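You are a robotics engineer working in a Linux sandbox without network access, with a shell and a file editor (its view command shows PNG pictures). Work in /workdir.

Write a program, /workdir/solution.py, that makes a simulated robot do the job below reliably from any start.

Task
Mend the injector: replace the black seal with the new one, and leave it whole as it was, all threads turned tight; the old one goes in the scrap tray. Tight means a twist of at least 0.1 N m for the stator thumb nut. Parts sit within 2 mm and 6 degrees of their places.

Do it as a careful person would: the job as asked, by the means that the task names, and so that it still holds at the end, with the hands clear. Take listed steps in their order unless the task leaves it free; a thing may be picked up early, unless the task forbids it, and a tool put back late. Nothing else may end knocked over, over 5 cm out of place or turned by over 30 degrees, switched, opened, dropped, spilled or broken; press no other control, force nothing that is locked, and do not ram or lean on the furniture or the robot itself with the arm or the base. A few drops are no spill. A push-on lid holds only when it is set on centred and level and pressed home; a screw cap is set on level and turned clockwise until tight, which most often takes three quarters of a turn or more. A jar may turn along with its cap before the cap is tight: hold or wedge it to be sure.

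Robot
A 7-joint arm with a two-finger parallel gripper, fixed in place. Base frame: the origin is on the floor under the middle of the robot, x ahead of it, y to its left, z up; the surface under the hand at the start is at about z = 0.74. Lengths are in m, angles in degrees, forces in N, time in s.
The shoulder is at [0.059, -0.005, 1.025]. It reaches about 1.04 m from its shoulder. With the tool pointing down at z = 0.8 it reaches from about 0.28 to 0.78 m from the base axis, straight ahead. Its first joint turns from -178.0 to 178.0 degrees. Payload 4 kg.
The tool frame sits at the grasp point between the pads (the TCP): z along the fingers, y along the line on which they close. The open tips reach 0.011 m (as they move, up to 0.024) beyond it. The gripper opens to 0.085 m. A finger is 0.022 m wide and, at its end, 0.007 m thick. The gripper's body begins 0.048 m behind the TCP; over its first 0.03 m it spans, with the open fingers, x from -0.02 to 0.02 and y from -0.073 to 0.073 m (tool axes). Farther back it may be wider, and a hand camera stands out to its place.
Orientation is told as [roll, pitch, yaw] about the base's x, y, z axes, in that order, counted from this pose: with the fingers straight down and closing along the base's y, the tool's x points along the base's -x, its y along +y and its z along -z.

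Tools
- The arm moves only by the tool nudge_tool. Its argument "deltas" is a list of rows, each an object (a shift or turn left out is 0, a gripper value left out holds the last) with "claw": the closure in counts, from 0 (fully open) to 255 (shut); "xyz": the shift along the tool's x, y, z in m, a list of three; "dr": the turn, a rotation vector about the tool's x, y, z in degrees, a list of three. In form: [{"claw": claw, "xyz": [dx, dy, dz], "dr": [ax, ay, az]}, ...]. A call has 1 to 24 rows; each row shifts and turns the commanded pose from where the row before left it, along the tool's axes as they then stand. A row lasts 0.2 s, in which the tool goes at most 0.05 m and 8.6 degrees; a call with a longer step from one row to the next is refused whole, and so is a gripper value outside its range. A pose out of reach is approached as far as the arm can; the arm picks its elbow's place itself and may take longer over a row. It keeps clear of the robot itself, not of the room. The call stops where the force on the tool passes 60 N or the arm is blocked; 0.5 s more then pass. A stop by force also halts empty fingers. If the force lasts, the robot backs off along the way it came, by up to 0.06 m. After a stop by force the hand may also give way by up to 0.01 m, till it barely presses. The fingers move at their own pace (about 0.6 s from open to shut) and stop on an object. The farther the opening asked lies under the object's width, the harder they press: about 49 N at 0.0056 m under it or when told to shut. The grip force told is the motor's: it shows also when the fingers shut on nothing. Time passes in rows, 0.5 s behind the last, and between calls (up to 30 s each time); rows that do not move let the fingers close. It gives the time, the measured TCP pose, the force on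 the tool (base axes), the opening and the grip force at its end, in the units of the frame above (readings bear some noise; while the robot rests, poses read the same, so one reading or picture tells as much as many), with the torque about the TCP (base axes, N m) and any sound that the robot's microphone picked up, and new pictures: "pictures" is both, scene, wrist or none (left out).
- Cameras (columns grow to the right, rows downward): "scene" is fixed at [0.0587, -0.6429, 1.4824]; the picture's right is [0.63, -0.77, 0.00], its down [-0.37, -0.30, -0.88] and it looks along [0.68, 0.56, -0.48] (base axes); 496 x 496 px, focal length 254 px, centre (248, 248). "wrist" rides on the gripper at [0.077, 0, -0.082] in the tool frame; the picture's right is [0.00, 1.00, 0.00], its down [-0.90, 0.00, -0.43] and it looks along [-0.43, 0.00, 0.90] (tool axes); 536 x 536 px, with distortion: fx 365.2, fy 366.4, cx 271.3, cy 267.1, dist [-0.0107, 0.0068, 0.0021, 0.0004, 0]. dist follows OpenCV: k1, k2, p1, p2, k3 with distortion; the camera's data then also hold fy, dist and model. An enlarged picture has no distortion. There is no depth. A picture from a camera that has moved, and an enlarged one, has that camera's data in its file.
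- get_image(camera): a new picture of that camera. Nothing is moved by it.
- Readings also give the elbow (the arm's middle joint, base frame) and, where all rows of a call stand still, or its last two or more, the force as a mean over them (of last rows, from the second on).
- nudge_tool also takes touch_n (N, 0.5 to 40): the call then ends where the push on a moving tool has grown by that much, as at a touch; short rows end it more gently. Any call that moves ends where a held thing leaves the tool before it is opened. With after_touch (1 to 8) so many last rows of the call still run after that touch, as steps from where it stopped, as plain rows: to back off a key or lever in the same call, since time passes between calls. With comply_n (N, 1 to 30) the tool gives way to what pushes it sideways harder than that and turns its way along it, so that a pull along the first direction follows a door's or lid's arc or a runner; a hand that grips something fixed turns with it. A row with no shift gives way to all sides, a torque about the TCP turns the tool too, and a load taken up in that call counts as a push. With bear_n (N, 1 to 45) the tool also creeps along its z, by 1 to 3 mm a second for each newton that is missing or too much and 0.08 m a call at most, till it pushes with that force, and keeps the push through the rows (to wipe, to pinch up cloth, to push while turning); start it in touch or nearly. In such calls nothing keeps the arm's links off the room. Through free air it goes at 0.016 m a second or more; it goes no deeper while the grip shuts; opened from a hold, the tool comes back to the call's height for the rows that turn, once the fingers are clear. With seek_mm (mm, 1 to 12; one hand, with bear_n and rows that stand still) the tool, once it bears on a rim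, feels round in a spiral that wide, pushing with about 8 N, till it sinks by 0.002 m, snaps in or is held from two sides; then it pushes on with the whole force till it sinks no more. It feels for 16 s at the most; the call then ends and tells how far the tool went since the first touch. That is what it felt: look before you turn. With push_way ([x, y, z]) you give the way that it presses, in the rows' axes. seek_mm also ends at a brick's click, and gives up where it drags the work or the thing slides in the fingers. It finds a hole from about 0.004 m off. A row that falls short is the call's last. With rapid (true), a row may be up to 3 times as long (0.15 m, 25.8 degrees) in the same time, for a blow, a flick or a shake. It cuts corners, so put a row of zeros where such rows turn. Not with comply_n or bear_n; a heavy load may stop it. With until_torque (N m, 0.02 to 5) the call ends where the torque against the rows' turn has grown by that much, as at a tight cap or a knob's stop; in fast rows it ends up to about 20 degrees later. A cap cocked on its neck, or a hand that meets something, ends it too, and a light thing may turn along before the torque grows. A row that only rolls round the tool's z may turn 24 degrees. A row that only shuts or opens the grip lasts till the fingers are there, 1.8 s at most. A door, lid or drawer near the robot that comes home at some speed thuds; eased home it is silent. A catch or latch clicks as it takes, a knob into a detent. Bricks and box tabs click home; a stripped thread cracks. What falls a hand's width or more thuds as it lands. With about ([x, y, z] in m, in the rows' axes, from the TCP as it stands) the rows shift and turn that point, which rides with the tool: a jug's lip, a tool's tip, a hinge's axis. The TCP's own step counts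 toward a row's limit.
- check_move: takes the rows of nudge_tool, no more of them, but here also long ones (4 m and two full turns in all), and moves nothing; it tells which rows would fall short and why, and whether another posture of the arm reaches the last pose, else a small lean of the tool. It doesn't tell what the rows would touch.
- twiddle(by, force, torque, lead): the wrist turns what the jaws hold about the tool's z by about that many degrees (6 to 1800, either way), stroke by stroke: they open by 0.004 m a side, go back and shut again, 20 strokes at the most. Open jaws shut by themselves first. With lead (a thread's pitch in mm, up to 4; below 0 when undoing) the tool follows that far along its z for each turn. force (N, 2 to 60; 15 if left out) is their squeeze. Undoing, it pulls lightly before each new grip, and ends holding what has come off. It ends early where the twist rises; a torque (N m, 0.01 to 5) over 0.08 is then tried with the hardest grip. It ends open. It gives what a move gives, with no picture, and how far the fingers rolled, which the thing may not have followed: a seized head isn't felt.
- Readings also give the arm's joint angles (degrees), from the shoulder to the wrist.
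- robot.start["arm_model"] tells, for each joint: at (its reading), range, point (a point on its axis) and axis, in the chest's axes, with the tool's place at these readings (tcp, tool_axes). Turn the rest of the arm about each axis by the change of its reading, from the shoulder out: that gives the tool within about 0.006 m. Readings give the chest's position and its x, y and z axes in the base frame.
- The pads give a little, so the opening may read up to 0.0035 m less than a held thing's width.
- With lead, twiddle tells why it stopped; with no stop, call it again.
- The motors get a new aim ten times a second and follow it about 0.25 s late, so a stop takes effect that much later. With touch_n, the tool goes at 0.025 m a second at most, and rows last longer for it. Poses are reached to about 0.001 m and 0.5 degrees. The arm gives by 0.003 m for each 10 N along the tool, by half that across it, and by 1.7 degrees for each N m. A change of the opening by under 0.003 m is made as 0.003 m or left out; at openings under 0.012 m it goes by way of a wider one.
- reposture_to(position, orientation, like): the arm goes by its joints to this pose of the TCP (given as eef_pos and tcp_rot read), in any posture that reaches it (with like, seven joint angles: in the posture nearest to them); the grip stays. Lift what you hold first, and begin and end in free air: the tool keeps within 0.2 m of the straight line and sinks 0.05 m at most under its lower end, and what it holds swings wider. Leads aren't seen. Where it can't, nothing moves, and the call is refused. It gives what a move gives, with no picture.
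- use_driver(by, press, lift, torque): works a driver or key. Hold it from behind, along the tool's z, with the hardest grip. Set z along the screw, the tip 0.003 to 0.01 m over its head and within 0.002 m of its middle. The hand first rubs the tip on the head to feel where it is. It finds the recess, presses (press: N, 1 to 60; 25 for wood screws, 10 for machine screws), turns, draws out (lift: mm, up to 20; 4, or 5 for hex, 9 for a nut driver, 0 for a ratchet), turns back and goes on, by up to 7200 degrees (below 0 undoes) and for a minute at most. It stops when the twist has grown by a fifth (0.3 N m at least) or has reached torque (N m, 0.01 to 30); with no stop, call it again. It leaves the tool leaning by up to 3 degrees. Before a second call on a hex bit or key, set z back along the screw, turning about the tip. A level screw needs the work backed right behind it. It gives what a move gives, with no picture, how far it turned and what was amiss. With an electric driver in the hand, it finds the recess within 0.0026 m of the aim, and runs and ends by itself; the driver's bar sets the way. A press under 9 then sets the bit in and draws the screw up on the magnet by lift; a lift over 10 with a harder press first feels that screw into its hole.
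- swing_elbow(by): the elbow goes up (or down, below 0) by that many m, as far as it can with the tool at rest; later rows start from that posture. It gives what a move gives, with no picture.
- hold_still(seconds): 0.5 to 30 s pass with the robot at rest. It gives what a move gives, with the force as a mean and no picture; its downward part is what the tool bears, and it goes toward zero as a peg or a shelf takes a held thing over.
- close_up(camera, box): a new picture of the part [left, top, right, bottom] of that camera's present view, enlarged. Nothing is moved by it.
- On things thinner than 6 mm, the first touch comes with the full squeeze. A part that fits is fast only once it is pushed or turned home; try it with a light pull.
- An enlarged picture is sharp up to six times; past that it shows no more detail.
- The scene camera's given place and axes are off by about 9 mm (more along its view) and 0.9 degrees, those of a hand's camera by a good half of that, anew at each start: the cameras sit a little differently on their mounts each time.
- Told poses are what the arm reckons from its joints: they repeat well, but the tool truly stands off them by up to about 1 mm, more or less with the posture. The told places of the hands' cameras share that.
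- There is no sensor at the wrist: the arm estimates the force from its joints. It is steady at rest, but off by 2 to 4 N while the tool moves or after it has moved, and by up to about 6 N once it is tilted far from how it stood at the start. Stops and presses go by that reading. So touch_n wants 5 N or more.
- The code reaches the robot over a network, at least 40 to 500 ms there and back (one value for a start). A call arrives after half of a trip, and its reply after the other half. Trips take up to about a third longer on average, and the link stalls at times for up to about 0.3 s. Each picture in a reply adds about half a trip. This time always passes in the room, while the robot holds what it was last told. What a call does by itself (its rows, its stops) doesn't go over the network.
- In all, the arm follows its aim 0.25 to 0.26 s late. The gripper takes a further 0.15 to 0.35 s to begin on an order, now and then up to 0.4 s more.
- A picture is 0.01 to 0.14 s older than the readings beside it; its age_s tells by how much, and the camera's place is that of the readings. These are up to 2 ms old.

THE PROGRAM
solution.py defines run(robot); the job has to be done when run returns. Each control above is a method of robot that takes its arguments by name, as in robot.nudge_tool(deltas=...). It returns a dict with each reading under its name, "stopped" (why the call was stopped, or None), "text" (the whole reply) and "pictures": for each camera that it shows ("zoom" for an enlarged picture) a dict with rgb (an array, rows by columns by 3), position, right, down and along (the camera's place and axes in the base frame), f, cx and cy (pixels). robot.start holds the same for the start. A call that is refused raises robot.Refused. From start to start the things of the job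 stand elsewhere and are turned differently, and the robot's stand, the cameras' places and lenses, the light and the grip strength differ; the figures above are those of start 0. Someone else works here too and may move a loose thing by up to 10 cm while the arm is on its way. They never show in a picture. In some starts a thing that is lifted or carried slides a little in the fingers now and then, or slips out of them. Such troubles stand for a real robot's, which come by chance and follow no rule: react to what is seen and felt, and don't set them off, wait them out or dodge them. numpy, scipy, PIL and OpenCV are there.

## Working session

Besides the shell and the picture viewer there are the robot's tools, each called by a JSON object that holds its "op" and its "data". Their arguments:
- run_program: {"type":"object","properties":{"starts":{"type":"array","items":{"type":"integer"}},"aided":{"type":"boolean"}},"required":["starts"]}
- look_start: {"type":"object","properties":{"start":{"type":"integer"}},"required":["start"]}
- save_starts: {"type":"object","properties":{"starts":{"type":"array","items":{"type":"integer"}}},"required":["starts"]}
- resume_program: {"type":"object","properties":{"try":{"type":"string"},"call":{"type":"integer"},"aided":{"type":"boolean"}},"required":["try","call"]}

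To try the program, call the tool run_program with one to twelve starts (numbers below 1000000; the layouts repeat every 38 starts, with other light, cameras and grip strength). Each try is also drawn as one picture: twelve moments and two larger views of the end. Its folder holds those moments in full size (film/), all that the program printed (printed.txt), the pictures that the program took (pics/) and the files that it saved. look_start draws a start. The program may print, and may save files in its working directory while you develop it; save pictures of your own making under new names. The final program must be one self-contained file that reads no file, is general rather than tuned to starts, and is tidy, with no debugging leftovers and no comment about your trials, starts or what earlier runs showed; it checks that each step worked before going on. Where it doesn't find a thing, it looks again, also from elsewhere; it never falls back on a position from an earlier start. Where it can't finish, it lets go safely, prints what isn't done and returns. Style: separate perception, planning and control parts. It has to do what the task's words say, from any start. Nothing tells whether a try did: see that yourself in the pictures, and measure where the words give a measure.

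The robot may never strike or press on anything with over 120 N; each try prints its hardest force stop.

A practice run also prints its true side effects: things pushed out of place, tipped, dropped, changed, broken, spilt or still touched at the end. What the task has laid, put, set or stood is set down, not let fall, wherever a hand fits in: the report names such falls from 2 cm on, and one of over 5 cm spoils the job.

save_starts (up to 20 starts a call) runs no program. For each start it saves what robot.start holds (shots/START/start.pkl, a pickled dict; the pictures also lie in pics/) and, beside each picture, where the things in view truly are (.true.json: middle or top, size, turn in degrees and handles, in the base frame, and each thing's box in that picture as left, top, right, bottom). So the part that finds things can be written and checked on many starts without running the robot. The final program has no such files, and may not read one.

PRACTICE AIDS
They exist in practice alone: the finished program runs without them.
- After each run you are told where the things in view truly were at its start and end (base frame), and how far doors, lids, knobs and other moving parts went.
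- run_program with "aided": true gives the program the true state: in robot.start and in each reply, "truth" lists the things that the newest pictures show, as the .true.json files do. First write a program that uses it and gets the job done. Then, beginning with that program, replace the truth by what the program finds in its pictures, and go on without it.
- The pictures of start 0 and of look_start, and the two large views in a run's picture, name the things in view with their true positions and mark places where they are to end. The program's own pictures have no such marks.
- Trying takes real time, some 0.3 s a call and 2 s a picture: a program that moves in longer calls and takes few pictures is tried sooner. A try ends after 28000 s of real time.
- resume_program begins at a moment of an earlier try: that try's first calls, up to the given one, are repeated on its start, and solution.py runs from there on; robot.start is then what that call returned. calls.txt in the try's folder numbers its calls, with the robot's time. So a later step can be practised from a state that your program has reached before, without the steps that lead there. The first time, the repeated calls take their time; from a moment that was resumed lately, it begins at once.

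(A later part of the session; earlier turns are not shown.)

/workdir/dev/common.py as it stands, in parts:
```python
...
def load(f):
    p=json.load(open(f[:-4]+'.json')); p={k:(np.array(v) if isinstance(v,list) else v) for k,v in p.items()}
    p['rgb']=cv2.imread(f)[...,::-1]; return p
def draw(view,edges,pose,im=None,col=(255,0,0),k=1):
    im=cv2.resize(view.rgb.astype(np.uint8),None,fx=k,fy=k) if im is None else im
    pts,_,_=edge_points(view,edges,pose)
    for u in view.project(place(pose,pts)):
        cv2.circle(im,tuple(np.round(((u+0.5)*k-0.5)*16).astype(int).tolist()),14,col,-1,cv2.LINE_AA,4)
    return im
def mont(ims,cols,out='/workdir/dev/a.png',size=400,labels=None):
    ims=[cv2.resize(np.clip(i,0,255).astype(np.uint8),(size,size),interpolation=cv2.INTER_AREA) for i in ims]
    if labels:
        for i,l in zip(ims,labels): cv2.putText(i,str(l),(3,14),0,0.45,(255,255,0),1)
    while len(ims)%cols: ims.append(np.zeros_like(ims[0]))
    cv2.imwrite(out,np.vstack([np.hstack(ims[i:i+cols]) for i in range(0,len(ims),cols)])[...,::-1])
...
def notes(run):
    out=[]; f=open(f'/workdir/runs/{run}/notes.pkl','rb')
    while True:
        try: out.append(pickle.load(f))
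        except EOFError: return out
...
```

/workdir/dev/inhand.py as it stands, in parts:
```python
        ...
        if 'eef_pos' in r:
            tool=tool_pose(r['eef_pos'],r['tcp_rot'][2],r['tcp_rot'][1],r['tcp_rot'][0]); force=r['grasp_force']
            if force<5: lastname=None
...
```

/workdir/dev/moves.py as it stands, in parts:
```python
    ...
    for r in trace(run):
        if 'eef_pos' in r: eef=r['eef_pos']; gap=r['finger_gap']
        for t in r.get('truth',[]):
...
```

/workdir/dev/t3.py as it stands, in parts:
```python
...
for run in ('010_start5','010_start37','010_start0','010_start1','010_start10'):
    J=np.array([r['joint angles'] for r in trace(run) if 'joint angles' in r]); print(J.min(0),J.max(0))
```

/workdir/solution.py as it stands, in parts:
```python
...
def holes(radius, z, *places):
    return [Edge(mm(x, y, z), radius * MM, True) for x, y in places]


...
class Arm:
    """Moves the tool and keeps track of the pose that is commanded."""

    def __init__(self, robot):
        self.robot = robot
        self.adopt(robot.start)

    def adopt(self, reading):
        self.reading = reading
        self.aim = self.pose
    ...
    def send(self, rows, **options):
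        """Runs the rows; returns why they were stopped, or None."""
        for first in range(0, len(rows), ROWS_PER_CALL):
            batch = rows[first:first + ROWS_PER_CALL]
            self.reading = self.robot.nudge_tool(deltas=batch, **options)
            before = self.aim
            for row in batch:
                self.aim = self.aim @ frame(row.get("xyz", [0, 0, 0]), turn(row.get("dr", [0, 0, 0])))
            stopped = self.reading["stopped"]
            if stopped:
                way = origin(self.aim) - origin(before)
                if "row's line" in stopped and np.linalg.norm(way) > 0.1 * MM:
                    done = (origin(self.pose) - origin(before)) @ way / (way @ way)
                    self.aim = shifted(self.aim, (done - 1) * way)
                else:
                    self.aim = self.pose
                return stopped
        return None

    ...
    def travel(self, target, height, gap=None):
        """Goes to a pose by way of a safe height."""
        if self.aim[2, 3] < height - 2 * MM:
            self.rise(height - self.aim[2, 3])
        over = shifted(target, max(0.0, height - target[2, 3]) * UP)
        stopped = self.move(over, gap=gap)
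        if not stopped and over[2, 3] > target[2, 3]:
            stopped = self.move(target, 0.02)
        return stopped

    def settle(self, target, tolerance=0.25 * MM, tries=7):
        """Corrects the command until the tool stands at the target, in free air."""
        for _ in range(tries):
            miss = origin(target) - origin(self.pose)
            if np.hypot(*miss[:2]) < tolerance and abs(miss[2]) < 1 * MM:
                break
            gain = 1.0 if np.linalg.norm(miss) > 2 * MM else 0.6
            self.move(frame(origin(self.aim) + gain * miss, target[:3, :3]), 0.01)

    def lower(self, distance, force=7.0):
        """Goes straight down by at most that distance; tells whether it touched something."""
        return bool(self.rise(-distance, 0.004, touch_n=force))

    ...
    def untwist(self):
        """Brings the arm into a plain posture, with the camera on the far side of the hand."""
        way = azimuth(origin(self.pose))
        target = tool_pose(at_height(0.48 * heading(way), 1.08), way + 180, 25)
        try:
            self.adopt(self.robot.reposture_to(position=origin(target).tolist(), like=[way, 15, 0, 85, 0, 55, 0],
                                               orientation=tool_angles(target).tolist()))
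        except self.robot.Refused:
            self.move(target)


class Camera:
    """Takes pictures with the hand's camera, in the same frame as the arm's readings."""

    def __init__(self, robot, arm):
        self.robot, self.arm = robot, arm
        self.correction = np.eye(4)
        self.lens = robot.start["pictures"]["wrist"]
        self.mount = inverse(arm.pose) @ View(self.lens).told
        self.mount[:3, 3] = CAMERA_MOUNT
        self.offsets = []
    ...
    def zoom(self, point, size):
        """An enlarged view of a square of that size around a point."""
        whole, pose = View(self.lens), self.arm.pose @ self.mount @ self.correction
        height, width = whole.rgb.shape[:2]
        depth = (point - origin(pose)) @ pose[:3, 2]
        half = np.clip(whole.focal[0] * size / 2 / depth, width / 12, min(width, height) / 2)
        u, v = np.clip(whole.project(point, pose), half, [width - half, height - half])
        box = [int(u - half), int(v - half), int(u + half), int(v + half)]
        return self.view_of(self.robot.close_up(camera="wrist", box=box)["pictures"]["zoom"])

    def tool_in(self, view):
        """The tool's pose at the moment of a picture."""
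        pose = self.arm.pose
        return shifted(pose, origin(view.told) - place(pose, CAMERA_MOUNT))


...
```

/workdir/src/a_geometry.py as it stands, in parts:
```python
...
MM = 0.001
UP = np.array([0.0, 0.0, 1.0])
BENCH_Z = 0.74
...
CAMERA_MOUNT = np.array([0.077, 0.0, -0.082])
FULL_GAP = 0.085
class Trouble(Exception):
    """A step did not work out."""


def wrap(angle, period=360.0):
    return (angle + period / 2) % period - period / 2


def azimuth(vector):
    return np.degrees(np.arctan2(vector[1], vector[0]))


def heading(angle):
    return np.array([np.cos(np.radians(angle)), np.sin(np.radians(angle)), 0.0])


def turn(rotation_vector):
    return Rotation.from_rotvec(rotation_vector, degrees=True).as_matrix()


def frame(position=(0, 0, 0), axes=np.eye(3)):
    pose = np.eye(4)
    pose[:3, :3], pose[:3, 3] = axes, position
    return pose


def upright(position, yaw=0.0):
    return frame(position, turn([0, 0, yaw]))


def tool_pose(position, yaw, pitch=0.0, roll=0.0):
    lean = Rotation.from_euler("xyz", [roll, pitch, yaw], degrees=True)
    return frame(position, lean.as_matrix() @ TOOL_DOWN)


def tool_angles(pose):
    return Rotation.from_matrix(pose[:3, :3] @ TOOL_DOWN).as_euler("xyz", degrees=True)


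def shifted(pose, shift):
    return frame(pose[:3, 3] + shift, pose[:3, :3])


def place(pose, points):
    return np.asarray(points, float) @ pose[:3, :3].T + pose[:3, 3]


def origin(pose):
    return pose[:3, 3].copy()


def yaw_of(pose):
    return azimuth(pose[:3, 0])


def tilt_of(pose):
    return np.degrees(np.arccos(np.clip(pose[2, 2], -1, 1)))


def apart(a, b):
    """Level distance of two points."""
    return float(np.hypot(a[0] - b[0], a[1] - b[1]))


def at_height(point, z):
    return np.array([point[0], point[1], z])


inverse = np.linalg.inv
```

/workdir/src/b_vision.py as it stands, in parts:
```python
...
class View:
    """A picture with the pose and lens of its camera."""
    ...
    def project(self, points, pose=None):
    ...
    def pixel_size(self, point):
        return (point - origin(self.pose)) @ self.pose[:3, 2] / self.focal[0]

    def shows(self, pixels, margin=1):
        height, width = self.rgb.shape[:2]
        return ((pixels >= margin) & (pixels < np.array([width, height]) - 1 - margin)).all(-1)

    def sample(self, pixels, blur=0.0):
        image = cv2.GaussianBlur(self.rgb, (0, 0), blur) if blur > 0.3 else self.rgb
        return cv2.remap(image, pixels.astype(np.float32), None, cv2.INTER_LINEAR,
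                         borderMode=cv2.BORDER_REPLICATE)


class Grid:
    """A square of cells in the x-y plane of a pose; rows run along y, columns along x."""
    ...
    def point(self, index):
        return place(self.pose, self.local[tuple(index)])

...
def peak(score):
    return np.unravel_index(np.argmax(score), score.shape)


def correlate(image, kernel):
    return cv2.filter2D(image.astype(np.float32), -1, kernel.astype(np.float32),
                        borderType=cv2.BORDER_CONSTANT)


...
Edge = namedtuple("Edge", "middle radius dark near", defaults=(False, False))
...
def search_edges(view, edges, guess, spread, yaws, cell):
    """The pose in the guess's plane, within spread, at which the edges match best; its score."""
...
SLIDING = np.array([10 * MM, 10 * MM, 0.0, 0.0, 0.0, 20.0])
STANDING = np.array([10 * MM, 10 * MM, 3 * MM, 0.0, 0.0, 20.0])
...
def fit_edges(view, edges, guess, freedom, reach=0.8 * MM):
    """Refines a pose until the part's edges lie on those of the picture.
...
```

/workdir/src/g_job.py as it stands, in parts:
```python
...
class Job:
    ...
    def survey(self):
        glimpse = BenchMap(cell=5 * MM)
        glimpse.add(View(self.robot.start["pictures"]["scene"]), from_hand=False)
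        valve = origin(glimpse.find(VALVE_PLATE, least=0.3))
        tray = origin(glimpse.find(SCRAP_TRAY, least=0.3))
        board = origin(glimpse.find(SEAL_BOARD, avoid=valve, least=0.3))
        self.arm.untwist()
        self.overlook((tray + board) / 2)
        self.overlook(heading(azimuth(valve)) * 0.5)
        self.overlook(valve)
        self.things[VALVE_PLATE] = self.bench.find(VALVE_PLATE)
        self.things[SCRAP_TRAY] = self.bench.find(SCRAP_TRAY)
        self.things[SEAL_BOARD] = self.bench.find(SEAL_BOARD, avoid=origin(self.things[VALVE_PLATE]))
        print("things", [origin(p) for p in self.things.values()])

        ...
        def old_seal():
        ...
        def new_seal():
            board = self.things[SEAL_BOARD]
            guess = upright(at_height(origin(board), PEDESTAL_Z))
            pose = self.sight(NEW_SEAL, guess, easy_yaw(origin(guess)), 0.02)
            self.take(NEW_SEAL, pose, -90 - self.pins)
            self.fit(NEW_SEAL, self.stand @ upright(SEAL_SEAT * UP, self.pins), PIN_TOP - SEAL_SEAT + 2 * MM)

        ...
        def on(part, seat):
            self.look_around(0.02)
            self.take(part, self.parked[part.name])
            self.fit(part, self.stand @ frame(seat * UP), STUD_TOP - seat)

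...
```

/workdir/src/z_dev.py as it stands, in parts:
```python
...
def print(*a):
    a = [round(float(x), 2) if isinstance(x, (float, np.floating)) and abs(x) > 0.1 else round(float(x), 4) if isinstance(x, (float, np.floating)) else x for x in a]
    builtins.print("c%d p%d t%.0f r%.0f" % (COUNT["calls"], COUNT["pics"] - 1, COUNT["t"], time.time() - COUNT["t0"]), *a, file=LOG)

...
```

View /workdir/dev/a.png

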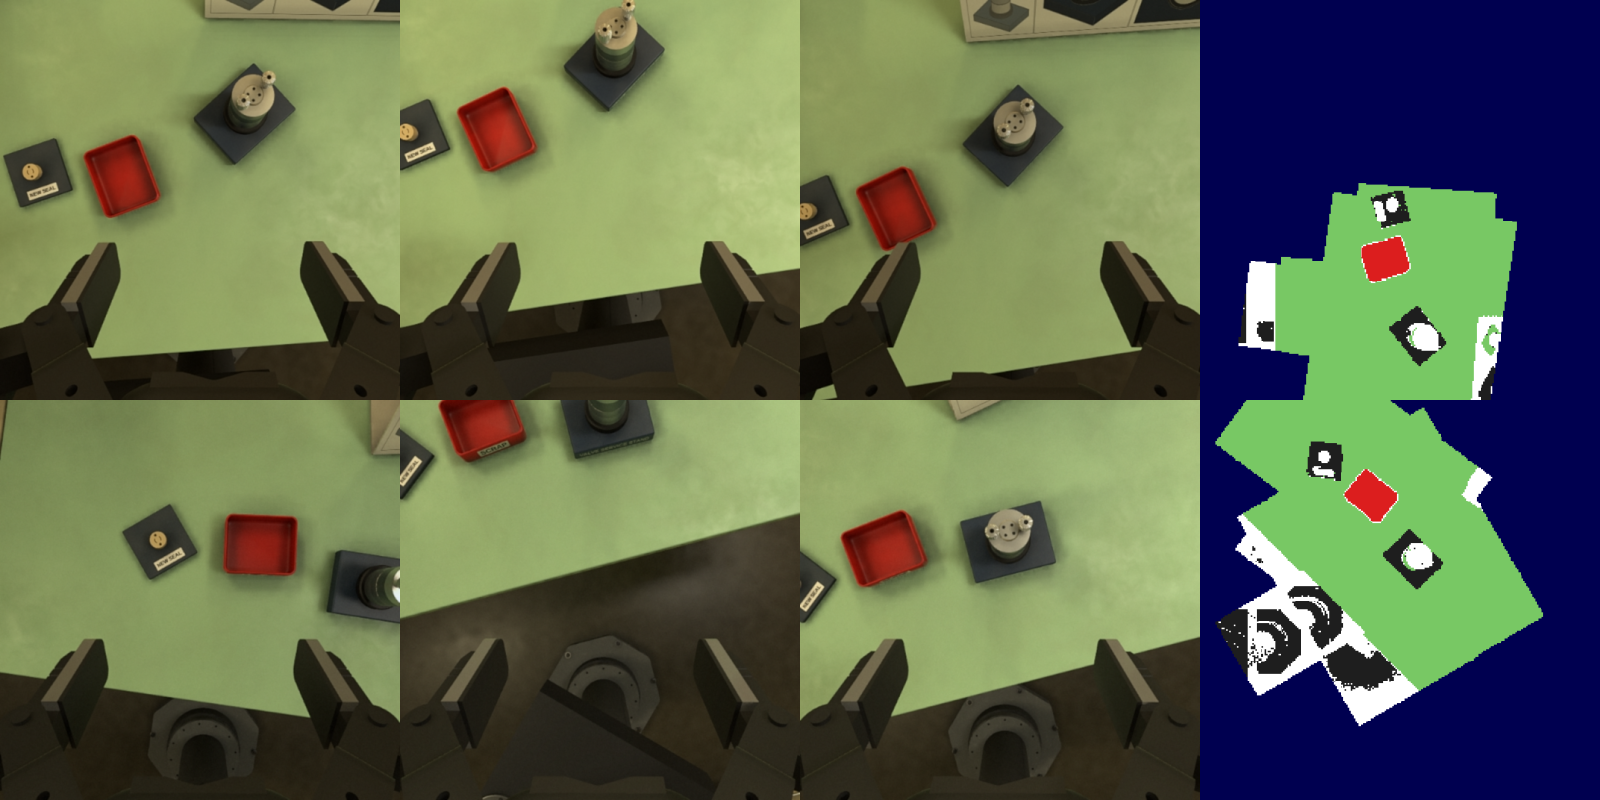

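```bash
cd /workdir && mkdir -p old && cp -r src old/v1 && python3 - <<'E'
p='src/a_geometry.py'; s=open(p).read()
s=s.replace('''    """A step did not work out."""
''','''    """A step did not work out."""


class Slipped(Trouble):
    """The held part has left the fingers."""
''')
s=s.replace('''def at_height(point, z):
    return np.array([point[0], point[1], z])
''','''def at_height(point, z):
    return np.array([point[0], point[1], z])


def mm(*values):
    return np.array(values, float) * MM
''')
open(p,'w').write(s)
E
cat > src/c_bench.py <<'E'


# ======================================================================================
# Perception: the bench and the large things on it
# ======================================================================================

UNSEEN, BARE, DARK, RED, OTHER = range(5)
Slab = namedtuple("Slab", "colour size")
VALVE_PLATE = Slab(DARK, (0.13, 0.10))
SEAL_BOARD = Slab(DARK, (0.09, 0.09))
SCRAP_TRAY = Slab(RED, (0.11, 0.09))


def colour_classes(image):
    """Sorts colours into the bench's green, the plates' dark grey, the tray's red and others."""
    red, green, blue = np.moveaxis(image + 4.0, -1, 0)
    bare = (green > 0.985 * red) & (green > 1.22 * blue) & (green > 45)
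    level = np.median(green[bare]) if bare.any() else 160.0
    classes = np.full(green.shape, OTHER, np.uint8)
    classes[(green < 0.55 * level) & (green < 1.3 * blue) & (red < 1.45 * blue)] = DARK
    classes[bare] = BARE
    classes[(red > 1.9 * green) & (red > 1.9 * blue) & (red > 60)] = RED
    return classes


def past_fingers(view, points, gap):
    """Which points the hand's camera sees without the fingers or their load in the way."""
    local = place(inverse(view.told), points)
    sideways, low = local[..., 0] / local[..., 2], local[..., 1] / local[..., 2]
    if gap < FULL_GAP - 5 * MM:
        return low < -0.05
    return (low < 0.115) | ((np.abs(sideways) < 0.26) & (low < 0.55))


class BenchMap:
    """What lies where on the bench; later pictures overwrite earlier ones."""

    def __init__(self, middle=(0.3, 0.15), half=0.85, cell=4 * MM):
        self.grid = Grid(upright(at_height(middle, BENCH_Z)), half, cell)
        self.points = self.grid.points()
        self.classes = np.full(self.points.shape[:2], UNSEEN, np.uint8)

    def add(self, view, gap=None, height=0.010):
        """Enters a picture; for one of the hand's camera, gap tells how the fingers stand."""
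        points = self.points + height * UP
        pixels = view.project(points)
        covered = view.shows(pixels) & (True if gap is None else past_fingers(view, points, gap))
        self.classes[covered] = colour_classes(view.sample(pixels, 0.8)[covered])

    def distance_to(self, point):
        return np.linalg.norm(self.points[..., :2] - point[:2], axis=-1)

    def find(self, slab, near=None, avoid=None, least=0.55):
        """The pose of a rectangle of that colour with bare bench around it, or None."""
        allowed = (self.distance_to(np.zeros(3)) < 0.95) & (self.classes != UNSEEN)
        if near is not None:
            allowed &= self.distance_to(near) < 0.16
        if avoid is not None:
            allowed &= self.distance_to(avoid) > 0.08
        if not allowed.any():
            return None
        count = int(0.11 / self.grid.cell)
        window = tuple(slice(max(0, i.min() - count), i.max() + count) for i in np.nonzero(allowed))
        coloured, bare, other = (1.0 * (self.classes[window] == c) for c in (slab.colour, BARE, OTHER))
        x, y = np.meshgrid(*[np.arange(-count, count + 1) * self.grid.cell] * 2)
        best_score, best_pose = least, None
        for yaw in range(0, 90 if slab.size[0] == slab.size[1] else 180, 10):
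            c, s, _ = heading(yaw)
            outside = np.maximum(np.abs(c * x + s * y) - slab.size[0] / 2,
                                 np.abs(c * y - s * x) - slab.size[1] / 2)
            inner = (outside < -2 * MM) & (outside > -16 * MM)
            outer = (outside > 4 * MM) & (outside < 18 * MM)
            filled = np.maximum(correlate(coloured + 0.5 * other - 0.5 * bare, inner / inner.sum()), 0)
            score = filled * (0.4 + 0.6 * correlate(bare - coloured, outer / outer.sum())) * allowed[window]
            index = peak(score)
            if score[index] > best_score:
                best_score, best_pose = score[index], upright(self.points[window][index], yaw)
        return best_pose

    def clearance(self):
        """For each cell, how far it is to anything but bare bench."""
        taken = ndimage.binary_opening(self.classes != BARE, np.ones((2, 2)))
        return ndimage.distance_transform_edt(~taken) * self.grid.cell
E
cat > src/d_parts.py <<'E'


# ======================================================================================
# Perception: the parts of the valve
# ======================================================================================

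def rim(radius, z, near=False):
    return [Edge(mm(0, 0, z), radius * MM, False, near)]


def circles(radius, z, places, dark=False):
    return [Edge(mm(x, y, z), radius * MM, dark) for x, y in places]


def moved(edges, pose):
    return [edge._replace(middle=place(pose, edge.middle)) for edge in edges]


# A part's frame lies in the middle of its underside, with x along the line of its two holes.
# face: the edges that show when it is mounted; foot: its lowest point; tips: how high up its
# side the fingertips should end; keyed: whether its turn matters. The stand's frame lies on
# top of the valve's body, with x along the line of the studs.
Part = namedtuple("Part", "name face edges width height foot tips keyed")
STUD_PLACES = [(-21, 0), (21, 0)]
PORT_PLACES = [(5.3, 5.3), (5.3, -5.3), (-5.3, 5.3), (-5.3, -5.3)]

HEAD_FACE = circles(2.0, 18, PORT_PLACES, dark=True) + rim(12.0, 18) + rim(27.5, 15)
RING_FACE = rim(10.1, 18) + rim(27.5, 18)
SEAL_FACE = circles(2.0, 9, [(-8, 0), (8, 0)], dark=True) + rim(12.5, 9)
NUT_FACE = rim(2.8, 22)
BODY_FACE = rim(27.0, 0) + rim(27.5, -0.5)
ROTOR_FACE = rim(11.2, 6) + rim(12.2, 5.4) + circles(0.6, 11, [(0, -8), (0, 8)])
STUD_FACE = rim(1.5, 8)

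HEAD = Part("stator head", HEAD_FACE, HEAD_FACE + circles(3.0, 15, STUD_PLACES) + rim(27.5, 0, True),
            *mm(55, 18, -3, 3), True)
RING = Part("stator ring", RING_FACE, RING_FACE + circles(3.0, 18, STUD_PLACES) + rim(27.5, 0, True),
            *mm(55, 18, 0, 3), True)
NEW_SEAL = Part("new seal", SEAL_FACE, SEAL_FACE + rim(12.5, 0, True), *mm(25, 9, 0, -3), True)
OLD_SEAL = NEW_SEAL._replace(name="black seal", tips=-2 * MM)
NUT = Part("thumb nut", NUT_FACE, NUT_FACE + rim(8.2, 21.5), *mm(17, 22, 0, 6), False)

BODY_Z = BENCH_Z + 62 * MM
PEDESTAL_Z = BENCH_Z + 15 * MM
PEDESTAL_HEIGHT, ROTOR_HEIGHT, PIN_TOP, STUD_TOP, VALVE_TOP = mm(7, 6, 11, 41, 55)


class Item:
    """One part: its seat in the stand's frame, and where it is now."""

    def __init__(self, part, seat, entry, mounted=True):
        self.part, self.seat, self.mounted = part, seat, mounted
        self.entry = entry - seat[2, 3]     # how far it slides over its pins or studs
        self.pose = None                    # where it was last seen lying loose
        self.room = 0.0                     # free depth beside it, under its foot
        self.held = None                    # its pose in the tool's frame while it is carried


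class World:
    """What is known of the bench and the things of the job."""

    def __init__(self):
        self.bench = BenchMap()
        self.stand = self.tray = self.board = None
        self.old_seal = Item(OLD_SEAL, upright(ROTOR_HEIGHT * UP, 90), PIN_TOP)
        self.new_seal = Item(NEW_SEAL, self.old_seal.seat, PIN_TOP, mounted=False)
        self.old_seal.room, self.new_seal.room = ROTOR_HEIGHT, PEDESTAL_HEIGHT
        self.ring = Item(RING, frame(), STUD_TOP)
        self.head = Item(HEAD, frame(mm(0, 0, 18)), STUD_TOP)
        self.nuts = [Item(NUT, frame(mm(x, y, 33)), STUD_TOP) for x, y in STUD_PLACES]
        self.items = [self.old_seal, self.new_seal, self.ring, self.head] + self.nuts

    @property
    def carried(self):
        return next((item for item in self.items if item.held is not None), None)

    def seat_of(self, item):
        return self.stand @ item.seat

    def loose_places(self, but=None):
        return [origin(item.pose) for item in self.items
                if item is not but and item.pose is not None and not item.mounted and item.held is None]

    def stud_edges(self):
        return [moved(NUT_FACE if nut.mounted else STUD_FACE, nut.seat)[0] for nut in self.nuts]

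    def valve_edges(self):
        """The edges that the valve shows from above, as it is assembled now."""
        stack = [item for item in (self.old_seal, self.new_seal, self.ring, self.head) if item.mounted]
        edges = moved(stack[-1].part.face, stack[-1].seat) if stack else ROTOR_FACE
        return edges + ([] if self.ring.mounted else BODY_FACE) + self.stud_edges()


def locate(view, edges, guess, spread, freedom=STANDING, yaw_spread=0, heights=(0.0,)):
    """The pose of a thing with those edges near the guess, or None if the picture doesn't show it."""
    cell = max(0.25 * MM, spread / 120, 0.9 * view.pixel_size(origin(guess)))
    yaws = np.arange(-yaw_spread, yaw_spread + 0.1, 3.0)
    tries = [search_edges(view, edges, guess @ frame(z * UP), spread, yaws, cell) for z in heights]
    pose, score = max(tries, key=lambda found: found[1])
    fit = fit_edges(view, edges, pose, freedom * [1, 1, 1, 1, 1, yaw_spread > 0], max(0.8 * MM, 2 * cell))
    return fit.pose if score > 0.33 and fit.support.mean() > 0.5 else None


def locate_stand(view, world, guess, spread, yaw_spread):
    """The stand's pose; the studs have the last word, since the parts on them have some play."""
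    stand = locate(view, world.valve_edges(), guess, spread, SLIDING, yaw_spread)
    if stand is None:
        return None
    by_studs = fit_edges(view, world.stud_edges(), stand, SLIDING, 0.7 * MM)
    agrees = apart(origin(by_studs.pose), origin(stand)) < 1.0 * MM
    return by_studs.pose if agrees and by_studs.support.min() > 0.7 else stand


def calibrate_camera(sightings):
    """The true place of the camera on its mount, from views of the stand.

    Each sighting is a view and the stand's pose as fitted in it. Returns the correction
    to the told camera pose, the stand's pose, and the largest remaining miss.
    """
    marks = mm([25, 0, 33], [-25, 0, 33], [0, 25, 33], [0, -25, 33])
    first = sightings[0][1]
    seen = [(view.told, place(inverse(view.pose) @ pose, marks)) for view, pose in sightings]

    def unpack(x):
        return frame(x[:3] * MM, turn(x[3:6])), upright(origin(first) + x[6:9] * MM, yaw_of(first) + x[9])

    def misses(x):
        correction, stand = unpack(x)
        return np.array([place(told @ correction, local) - place(stand, marks) for told, local in seen]) / MM

    def costs(x):
        return np.r_[misses(x).ravel() / 0.3, x[:3] / 6, x[3:6] / 0.6, (unpack(x)[1][2, 3] - BODY_Z) / (0.7 * MM)]

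    best = least_squares(costs, np.zeros(10)).x
    return *unpack(best), np.abs(misses(best)).max() * MM
E
cat > src/e_planning.py <<'E'


# ======================================================================================
# Planning
# ======================================================================================

SHOULDER = np.array([0.059, -0.005, 1.025])
ARM_SPAN = 0.7345
HAND_LENGTH = 0.3095
FINGER_HALF_WIDTH = 11 * MM
CLEAR_Z = BODY_Z + VALVE_TOP + 12 * MM


def tip_reach(gap):
    """How far the fingertips reach beyond the TCP at an opening."""
    return np.sqrt(0.0571 ** 2 - (0.0376 - (FULL_GAP - gap) / 2) ** 2) - 0.0331


def easy_yaw(point):
    """The tool's yaw that leaves the wrist in the middle of its range."""
    return azimuth(point - SHOULDER) + 180


def twist_of(pose):
    """How far a tool pose is turned from the easy yaw."""
    return wrap(tool_angles(pose)[2] - easy_yaw(origin(pose)))


def nearest_yaw(yaw, point, twist=0.0):
    """Of a yaw and its opposite, the one that is nearer to that twist of the wrist."""
    middle = easy_yaw(point) + twist
    return middle + wrap(yaw - middle, 180)


def within_reach(pose, spare=4 * MM):
    """A tool pose, leant about the fingertips just as far as the arm needs to get there."""
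    pivot = place(pose, [0, 0, 18 * MM])
    axis = heading(easy_yaw(pivot) + 90)
    for lean in np.arange(0, 50, 0.1):
        leant = frame(pivot, turn(lean * axis)) @ shifted(pose, -pivot)
        if np.linalg.norm(place(leant, [0, 0, -HAND_LENGTH]) - SHOULDER) < ARM_SPAN - spare:
            return leant
    raise Trouble("a place is out of reach")


def viewpoint(point, yaw, z, ahead):
    """An upright tool pose at height z, with a point that far towards the camera's side."""
    return within_reach(tool_pose(at_height(point + ahead * heading(yaw), z), yaw), 10 * MM)


def overlook(point, distance, inward=0.0):
    """A tool pose whose camera looks straight down on a point from that distance."""
    yaw = easy_yaw(point)
    leaning = tool_pose([0, 0, 0], yaw, 25)
    camera = point + distance * UP + inward * heading(yaw)
    return within_reach(shifted(leaning, camera - place(leaning, CAMERA_MOUNT)), 20 * MM)


def grip_pose(item, pose, yaw):
    """The tool's pose to grip a part from above, with the fingertips clear of what it stands on."""
    part, reach = item.part, tip_reach(item.part.width)
    tool = within_reach(tool_pose(origin(pose) + (part.tips + reach) * UP, yaw), 6 * MM)
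    corners = [[x, y, reach] for x in (-FINGER_HALF_WIDTH, FINGER_HALF_WIDTH)
               for y in (-part.width / 2, part.width / 2)]
    floor = pose[2, 3] + part.foot - item.room + 1 * MM
    return shifted(tool, max(0.0, floor - place(tool, corners)[:, 2].min()) * UP)


def lean_of(tool):
    return 180 - tilt_of(tool)


def holding_pose(held, position, yaw):
    """The tool's pose, at about that yaw, that brings a held part upright to a position."""
    tool = inverse(held)
    return upright(position, yaw - tool_angles(tool)[2]) @ tool


def parking_spot(world, item):
    """A bare, well reachable place on the bench near the valve."""
    bench = world.bench
    room = bench.clearance()
    for other in world.loose_places(but=item):
        room = np.minimum(room, bench.distance_to(other) - 0.035)
    reach, way = bench.distance_to(SHOULDER), bench.distance_to(origin(world.stand))
    cost = way + 2 * np.maximum(0.09 - room, 0) + 1.5 * np.maximum(np.abs(reach - 0.53) - 0.09, 0)
    cost[(room < 0.06) | (way < 0.15) | (reach < 0.34) | (reach > 0.68)] = np.inf
    index = peak(-cost)
    if np.isinf(cost[index]):
        raise Trouble("no free place on the bench")
    return bench.points[index]
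E
cat > src/f_control.py <<'E'


# ======================================================================================
# Control: the arm and its camera
# ======================================================================================

ROWS_PER_CALL = 24
TURN_PER_ROW = 8.0
ROLL_PER_ROW = 23.8


def claw_row(gap):
    return {"claw": int(np.clip(round(255 * (1 - gap / FULL_GAP)), 0, 255))}


def plunge_row(depth):
    return {"xyz": [0.0, 0.0, float(depth)]}


class Arm:
    """Moves the tool and keeps track of the pose that is commanded."""

    def __init__(self, robot):
        self.robot = robot
        self.adopt(robot.start)

    def adopt(self, reading):
        self.reading = reading
        self.aim = self.pose

    @property
    def pose(self):
        roll, pitch, yaw = self.reading["tcp_rot"]
        return tool_pose(self.reading["eef_pos"], yaw, pitch, roll)

    @property
    def gap(self):
        return self.reading["finger_gap"]

    @property
    def twist(self):
        """How far the tool is turned from the easy yaw, counted the way the wrist went."""
        wrist = self.reading["joint angles"][6]
        return wrist + wrap(twist_of(self.aim) - wrist)

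    def send(self, rows, **options):
        """Runs the rows; tells whether the touch or torque that was asked for ended them."""
        for first in range(0, len(rows), ROWS_PER_CALL):
            batch = rows[first:first + ROWS_PER_CALL]
            start = self.aim
            self.reading = self.robot.nudge_tool(deltas=batch, **options)
            for row in batch:
                self.aim = self.aim @ frame(row.get("xyz", [0, 0, 0]), turn(row.get("dr", [0, 0, 0])))
            stopped = self.reading["stopped"] or ""
            way = origin(self.aim) - origin(start)
            if "row's line" in stopped and np.linalg.norm(way) > 0.1 * MM:
                done = (origin(self.pose) - origin(start)) @ way / (way @ way)
                self.aim = shifted(self.aim, (done - 1) * way)
            elif stopped or any(key.startswith("out of reach") for key in self.reading):
                self.aim = self.pose
                if not stopped:
                    return False
            if "left the tool" in stopped:
                raise Slipped("a part slipped from the fingers")
            if stopped and "asked" not in stopped:
                raise Trouble("the arm was " + stopped)
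            if stopped:
                return True
        return False

    def rows_to(self, target, step):
        """Rows to a pose, swinging round the shoulder and keeping the wrist within its range."""
        start, end = origin(self.aim) - SHOULDER, origin(target) - SHOULDER
        swing = wrap(azimuth(end) - azimuth(start))
        shift = turn([0, 0, -swing]) @ end - start
        angles = tool_angles(self.aim)
        change = tool_angles(target) - angles
        change[2] = twist_of(target) - self.twist + swing
        length = np.hypot(np.linalg.norm(shift), np.radians(swing) * max(apart(start, UP), apart(end, UP)))
        count = int(np.ceil(max(length / step, np.abs(change).sum() / TURN_PER_ROW, 1)))
        rows, last = [], self.aim
        for share in np.arange(1, count + 1) / count:
            roll, pitch, yaw = angles + share * change
            position = SHOULDER + turn([0, 0, share * swing]) @ (start + share * shift)
            pose = within_reach(tool_pose(position, yaw, pitch, roll), 2 * MM)
            hop = inverse(last) @ pose
            rows.append({"xyz": origin(hop).tolist(),
                         "dr": Rotation.from_matrix(hop[:3, :3]).as_rotvec(degrees=True).tolist()})
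            last = pose
        return rows

    def roll_rows(self, twist):
        """Rows that roll the tool about its own z to that twist of the wrist."""
        angle = self.twist - twist
        count = max(1, int(np.ceil(abs(angle) / ROLL_PER_ROW)))
        return [{"dr": [0.0, 0.0, angle / count]}] * count

    def move(self, target, step=0.03, gap=None, **options):
        rows = self.rows_to(target, step)
        if gap is not None:
            rows[0].update(claw_row(gap))
        return self.send(rows, **options)

    def rise(self, distance, step=0.02, **options):
        return self.move(shifted(self.aim, distance * UP), step, **options)

    def lower(self, distance, force):
        """Goes straight down by at most that distance; tells whether it touched something."""
        return self.rise(-distance, 0.004, touch_n=force)

    def travel(self, target, height, gap=None):
        """Goes to a pose by way of a safe height."""
        if self.aim[2, 3] < height - 2 * MM:
            self.rise(height - self.aim[2, 3])
        over = shifted(target, max(0.0, height - target[2, 3]) * UP)
        self.move(over, gap=gap)
        if over[2, 3] > target[2, 3] + 0.1 * MM:
            self.move(target, 0.02)

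    def settle(self, target, tolerance):
        """Corrects the command until the tool stands at the target, in free air."""
        for _ in range(7):
            miss = origin(target) - origin(self.pose)
            askew = Rotation.from_matrix(target[:3, :3] @ self.pose[:3, :3].T).as_rotvec(degrees=True)
            if np.hypot(*miss[:2]) < tolerance and abs(miss[2]) < 1 * MM and np.linalg.norm(askew) < 0.9:
                return
            if np.linalg.norm(miss) > 12 * MM:
                break
            gain = 1.0 if np.linalg.norm(miss) > 2 * MM else 0.6
            axes = turn(0.6 * askew * (np.linalg.norm(askew) > 0.6)) @ self.aim[:3, :3]
            self.move(frame(origin(self.aim) + gain * miss, axes), 0.01)
        if np.linalg.norm(origin(target) - origin(self.pose)) > 2 * MM:
            raise Trouble("the arm does not get to its place")

    def grip(self, gap):
        self.send([claw_row(gap)])

    def holds(self, part):
        return part.width - 4 * MM < self.gap < part.width + 3 * MM and self.reading["grasp_force"] > 10

    def twiddle(self, **options):
        """Turns what is between the fingers; returns why that ended."""
        self.adopt(self.robot.twiddle(**options))
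        return self.reading["stopped"] or ""

    def untwist(self):
        """Brings the arm into a plain posture, with the camera on the far side of the hand."""
        yaw = easy_yaw(origin(self.pose))
        target = tool_pose(at_height(SHOULDER - 0.42 * heading(yaw), 1.08), yaw, 25)
        try:
            self.adopt(self.robot.reposture_to(position=origin(target).tolist(),
                                               orientation=tool_angles(target).tolist(),
                                               like=[wrap(yaw - 180), 15, 0, 85, 0, 55, 0]))
        except self.robot.Refused:
            self.move(target)


class Camera:
    """Takes pictures with the hand's camera, in the same frame as the arm's readings."""

    def __init__(self, robot, arm):
        self.robot, self.arm = robot, arm
        self.correction = np.eye(4)
        self.lens = View(robot.start["pictures"]["wrist"])
        self.mount = frame(CAMERA_MOUNT, (inverse(arm.pose) @ self.lens.told)[:3, :3])
        self.offsets = []

    def view_of(self, picture):
        self.offsets.append(picture["position"] - place(self.arm.pose, CAMERA_MOUNT))
        return View(picture, self.correction, np.median(self.offsets[-15:], axis=0))

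    def wide(self):
        return self.view_of(self.robot.get_image(camera="wrist")["pictures"]["wrist"])

    def zoom(self, point, size):
        """An enlarged view of a square of that size around a point."""
        pose = self.arm.pose @ self.mount @ self.correction
        height, width = self.lens.rgb.shape[:2]
        depth = max((point - origin(pose)) @ pose[:3, 2], 0.05)
        half = np.clip(self.lens.focal[0] * size / 2 / depth, width / 12, min(width, height) / 2)
        u, v = np.clip(self.lens.project(point, pose), half, [width - half, height - half])
        box = [int(u - half), int(v - half), int(u + half), int(v + half)]
        return self.view_of(self.robot.close_up(camera="wrist", box=box)["pictures"]["zoom"])

    def tool_in(self, view):
        """The tool's pose at the moment of a picture."""
        pose = self.arm.pose
        return shifted(pose, origin(view.told) - place(pose, CAMERA_MOUNT))
E
```

```text
(no output)
```

```bash
cd /workdir && rm src/g_job.py && cat > dev/t5.py <<'E'
exec(open('/workdir/dev/common.py').read())
ims=[];lab=[]
for run in ('010_start0','010_start5','010_start1','010_start37','010_start10'):
    stand=pickle.load(open(f'/workdir/runs/{run}/state8.pkl','rb'))[1]['stand']
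    for n in notes(run):
        if n['part']=='thumb nut' and n['pic']<60:
            vw=view_of(run,n); out=[]
            g=n['guess']
            for E in (rim(2.8,22),rim(2.8,22)+rim(8.2,21.5),rim(2.8,22)+rim(8.0,22),rim(2.8,22)+rim(8.5,21)):
                p,sc=search_edges(vw,E,g,4*MM,[0],0.25*MM)
                f=fit_edges(vw,E,p,STANDING*[1,1,2,1,1,0]); out.append('%.2f %5.1f (%.2f)'%(sc,(inverse(g)@f.pose)[2,3]/MM,f.support[-1]))
            print(run[4:],n['pic'],n['by'][:5],' | '.join(out))
            if run in('010_start1','010_start0') : ims.append(draw(vw,rim(2.8,22)+rim(8.5,21)+rim(8.5,10,True)+rim(5.5,0,True),f.pose)); lab.append(n['pic'])
mont(ims[:12],4,labels=lab)
E
python3 dev/t5.py
```

```text
start0 9 sight 0.98   2.1 (1.00) | 0.72   2.1 (0.42) | 0.72   2.5 (0.33) | 0.76   0.4 (0.40)
start0 10 inspe 0.98   0.4 (1.00) | 0.70   0.7 (0.48) | 0.73  -3.9 (0.52) | 0.71  -0.9 (0.39)
start0 11 inspe 0.70   1.2 (0.97) | 0.55   1.2 (0.33) | 0.56  -0.6 (0.36) | 0.55  -0.8 (0.39)
start0 12 sight 0.98   2.3 (1.00) | 0.71   1.9 (0.36) | 0.67   2.5 (0.36) | 0.78  -0.0 (0.48)
start0 13 inspe 0.99  -0.6 (1.00) | 0.71  -0.2 (0.48) | 0.73  -0.8 (0.32) | 0.69  -1.8 (0.40)
start0 14 inspe 0.58   0.5 (0.94) | 0.50   0.4 (0.36) | 0.50  -1.2 (0.36) | 0.49  -2.1 (0.35)
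start0 56 sight 0.99   2.2 (1.00) | 0.72  -1.0 (0.45) | 0.65  -2.8 (0.48) | 0.76  -0.1 (0.41)
start0 57 inspe 0.58   2.0 (0.94) | 0.49   1.9 (0.33) | 0.52   0.2 (0.38) | 0.50  -1.0 (0.41)
start0 59 inspe 0.98   1.3 (1.00) | 0.69   1.2 (0.40) | 0.75  -3.6 (0.65) | 0.69   0.0 (0.39)
start5 9 sight 0.98   2.1 (1.00) | 0.67   1.8 (0.35) | 0.62   2.1 (0.37) | 0.74   1.6 (0.30)
start5 10 inspe 0.97  -0.8 (1.00) | 0.69  -0.7 (0.33) | 0.68  -6.1 (0.77) | 0.68  -1.5 (0.37)
start5 11 inspe 0.61   0.0 (0.91) | 0.52   0.0 (0.36) | 0.52  -1.4 (0.37) | 0.52  -1.0 (0.38)
start5 12 sight 0.99   2.1 (1.00) | 0.74   2.2 (0.26) | 0.65   2.5 (0.28) | 0.82   0.5 (0.45)
start5 13 inspe 0.98  -1.9 (1.00) | 0.63  -2.1 (0.44) | 0.64  -4.6 (0.39) | 0.63  -3.6 (0.41)
start5 14 inspe 0.67  -0.9 (0.95) | 0.55  -1.4 (0.41) | 0.47  -1.5 (0.29) | 0.52  -4.1 (0.42)
start5 56 sight 0.99   3.7 (1.00) | 0.71   3.6 (0.36) | 0.61   3.1 (0.35) | 0.81   1.4 (0.48)
start5 57 inspe 0.56   0.7 (0.94) | 0.50   0.9 (0.33) | 0.47  -0.9 (0.44) | 0.49   0.3 (0.27)
start5 59 inspe 0.98  -0.2 (1.00) | 0.68  -0.2 (0.31) | 0.70  -4.5 (0.61) | 0.69  -1.2 (0.39)
start1 9 sight 0.99   2.1 (1.00) | 0.65   1.4 (0.27) | 0.59   3.0 (0.53) | 0.69   1.5 (0.24)
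start1 10 inspe 0.99   0.1 (1.00) | 0.68   0.6 (0.36) | 0.69  -4.0 (0.62) | 0.70  -0.9 (0.38)
start1 11 inspe 0.66   0.4 (0.92) | 0.51   0.5 (0.43) | 0.46  -1.3 (0.41) | 0.52  -2.9 (0.49)
start1 12 sight 0.98   1.5 (1.00) | 0.78   1.5 (0.36) | 0.68   2.2 (0.44) | 0.81  -0.1 (0.41)
start1 13 inspe 0.99   0.3 (1.00) | 0.66  -0.1 (0.36) | 0.67  -4.0 (0.60) | 0.67  -0.1 (0.43)
start1 14 inspe 0.77   0.6 (0.96) | 0.54   0.3 (0.35) | 0.49  -1.6 (0.41) | 0.55   0.4 (0.32)
start1 56 sight 0.99   2.3 (1.00) | 0.72   2.8 (0.46) | 0.65   2.5 (0.21) | 0.77   1.0 (0.27)
start1 57 inspe 0.66   0.9 (0.99) | 0.50   1.1 (0.38) | 0.49  -1.3 (0.41) | 0.51   1.3 (0.30)
start1 59 inspe 0.98   0.4 (1.00) | 0.70   0.2 (0.32) | 0.72  -0.8 (0.38) | 0.70   0.1 (0.32)
start37 9 sight 0.98   0.9 (1.00) | 0.71   0.4 (0.49) | 0.66   1.5 (0.39) | 0.75   0.8 (0.37)
start37 10 inspe 0.99  -0.3 (1.00) | 0.63   0.2 (0.39) | 0.70  -5.1 (0.75) | 0.65  -1.2 (0.39)
start37 11 inspe 0.58   0.8 (0.89) | 0.51   0.6 (0.41) | 0.48  -3.8 (0.52) | 0.49  -2.0 (0.34)
start37 12 sight 0.99   1.2 (1.00) | 0.73   1.0 (0.38) | 0.64   1.3 (0.26) | 0.80   1.0 (0.32)
start37 13 inspe 0.98  -1.3 (1.00) | 0.60  -1.0 (0.43) | 0.63  -1.7 (0.37) | 0.61  -2.5 (0.42)
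start37 14 inspe 0.67  -0.5 (0.96) | 0.50  -0.4 (0.33) | 0.46  -4.2 (0.43) | 0.50  -1.6 (0.30)
start37 56 sight 0.99   2.6 (1.00) | 0.73   2.4 (0.32) | 0.64   2.3 (0.25) | 0.79  -1.3 (0.32)
start37 57 inspe 0.62   0.6 (0.94) | 0.53   0.2 (0.32) | 0.50  -4.2 (0.55) | 0.50  -0.1 (0.34)
start37 59 inspe 0.99  -0.6 (1.00) | 0.65  -0.5 (0.31) | 0.70  -4.7 (0.70) | 0.65  -0.9 (0.41)
start10 9 sight 0.98   1.8 (1.00) | 0.75   1.6 (0.40) | 0.70  -1.5 (0.49) | 0.78   1.0 (0.38)
start10 10 inspe 0.99  -0.5 (1.00) | 0.64  -0.3 (0.49) | 0.71  -4.8 (0.79) | 0.66  -0.4 (0.41)
start10 11 inspe 0.72   0.1 (0.97) | 0.57   0.2 (0.41) | 0.56  -3.6 (0.58) | 0.56   0.0 (0.42)
start10 12 sight 0.98   1.6 (1.00) | 0.73   1.8 (0.31) | 0.67   1.8 (0.42) | 0.80   1.3 (0.33)
start10 13 inspe 0.99   0.1 (1.00) | 0.65   0.8 (0.44) | 0.73  -4.1 (0.81) | 0.63   0.4 (0.39)
start10 14 inspe 0.65   0.9 (0.97) | 0.53   1.1 (0.52) | 0.54  -0.8 (0.56) | 0.52   0.9 (0.31)
start10 56 sight 0.99   2.0 (1.00) | 0.69   2.5 (0.24) | 0.66  -2.3 (0.53) | 0.74   0.6 (0.30)
start10 57 inspe 0.67  -0.7 (0.94) | 0.52  -0.9 (0.29) | 0.50  -4.3 (0.57) | 0.51  -0.9 (0.35)
start10 59 inspe 0.99  -1.2 (1.00) | 0.65  -1.3 (0.57) | 0.70  -5.5 (0.79) | 0.65  -1.2 (0.49)
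```

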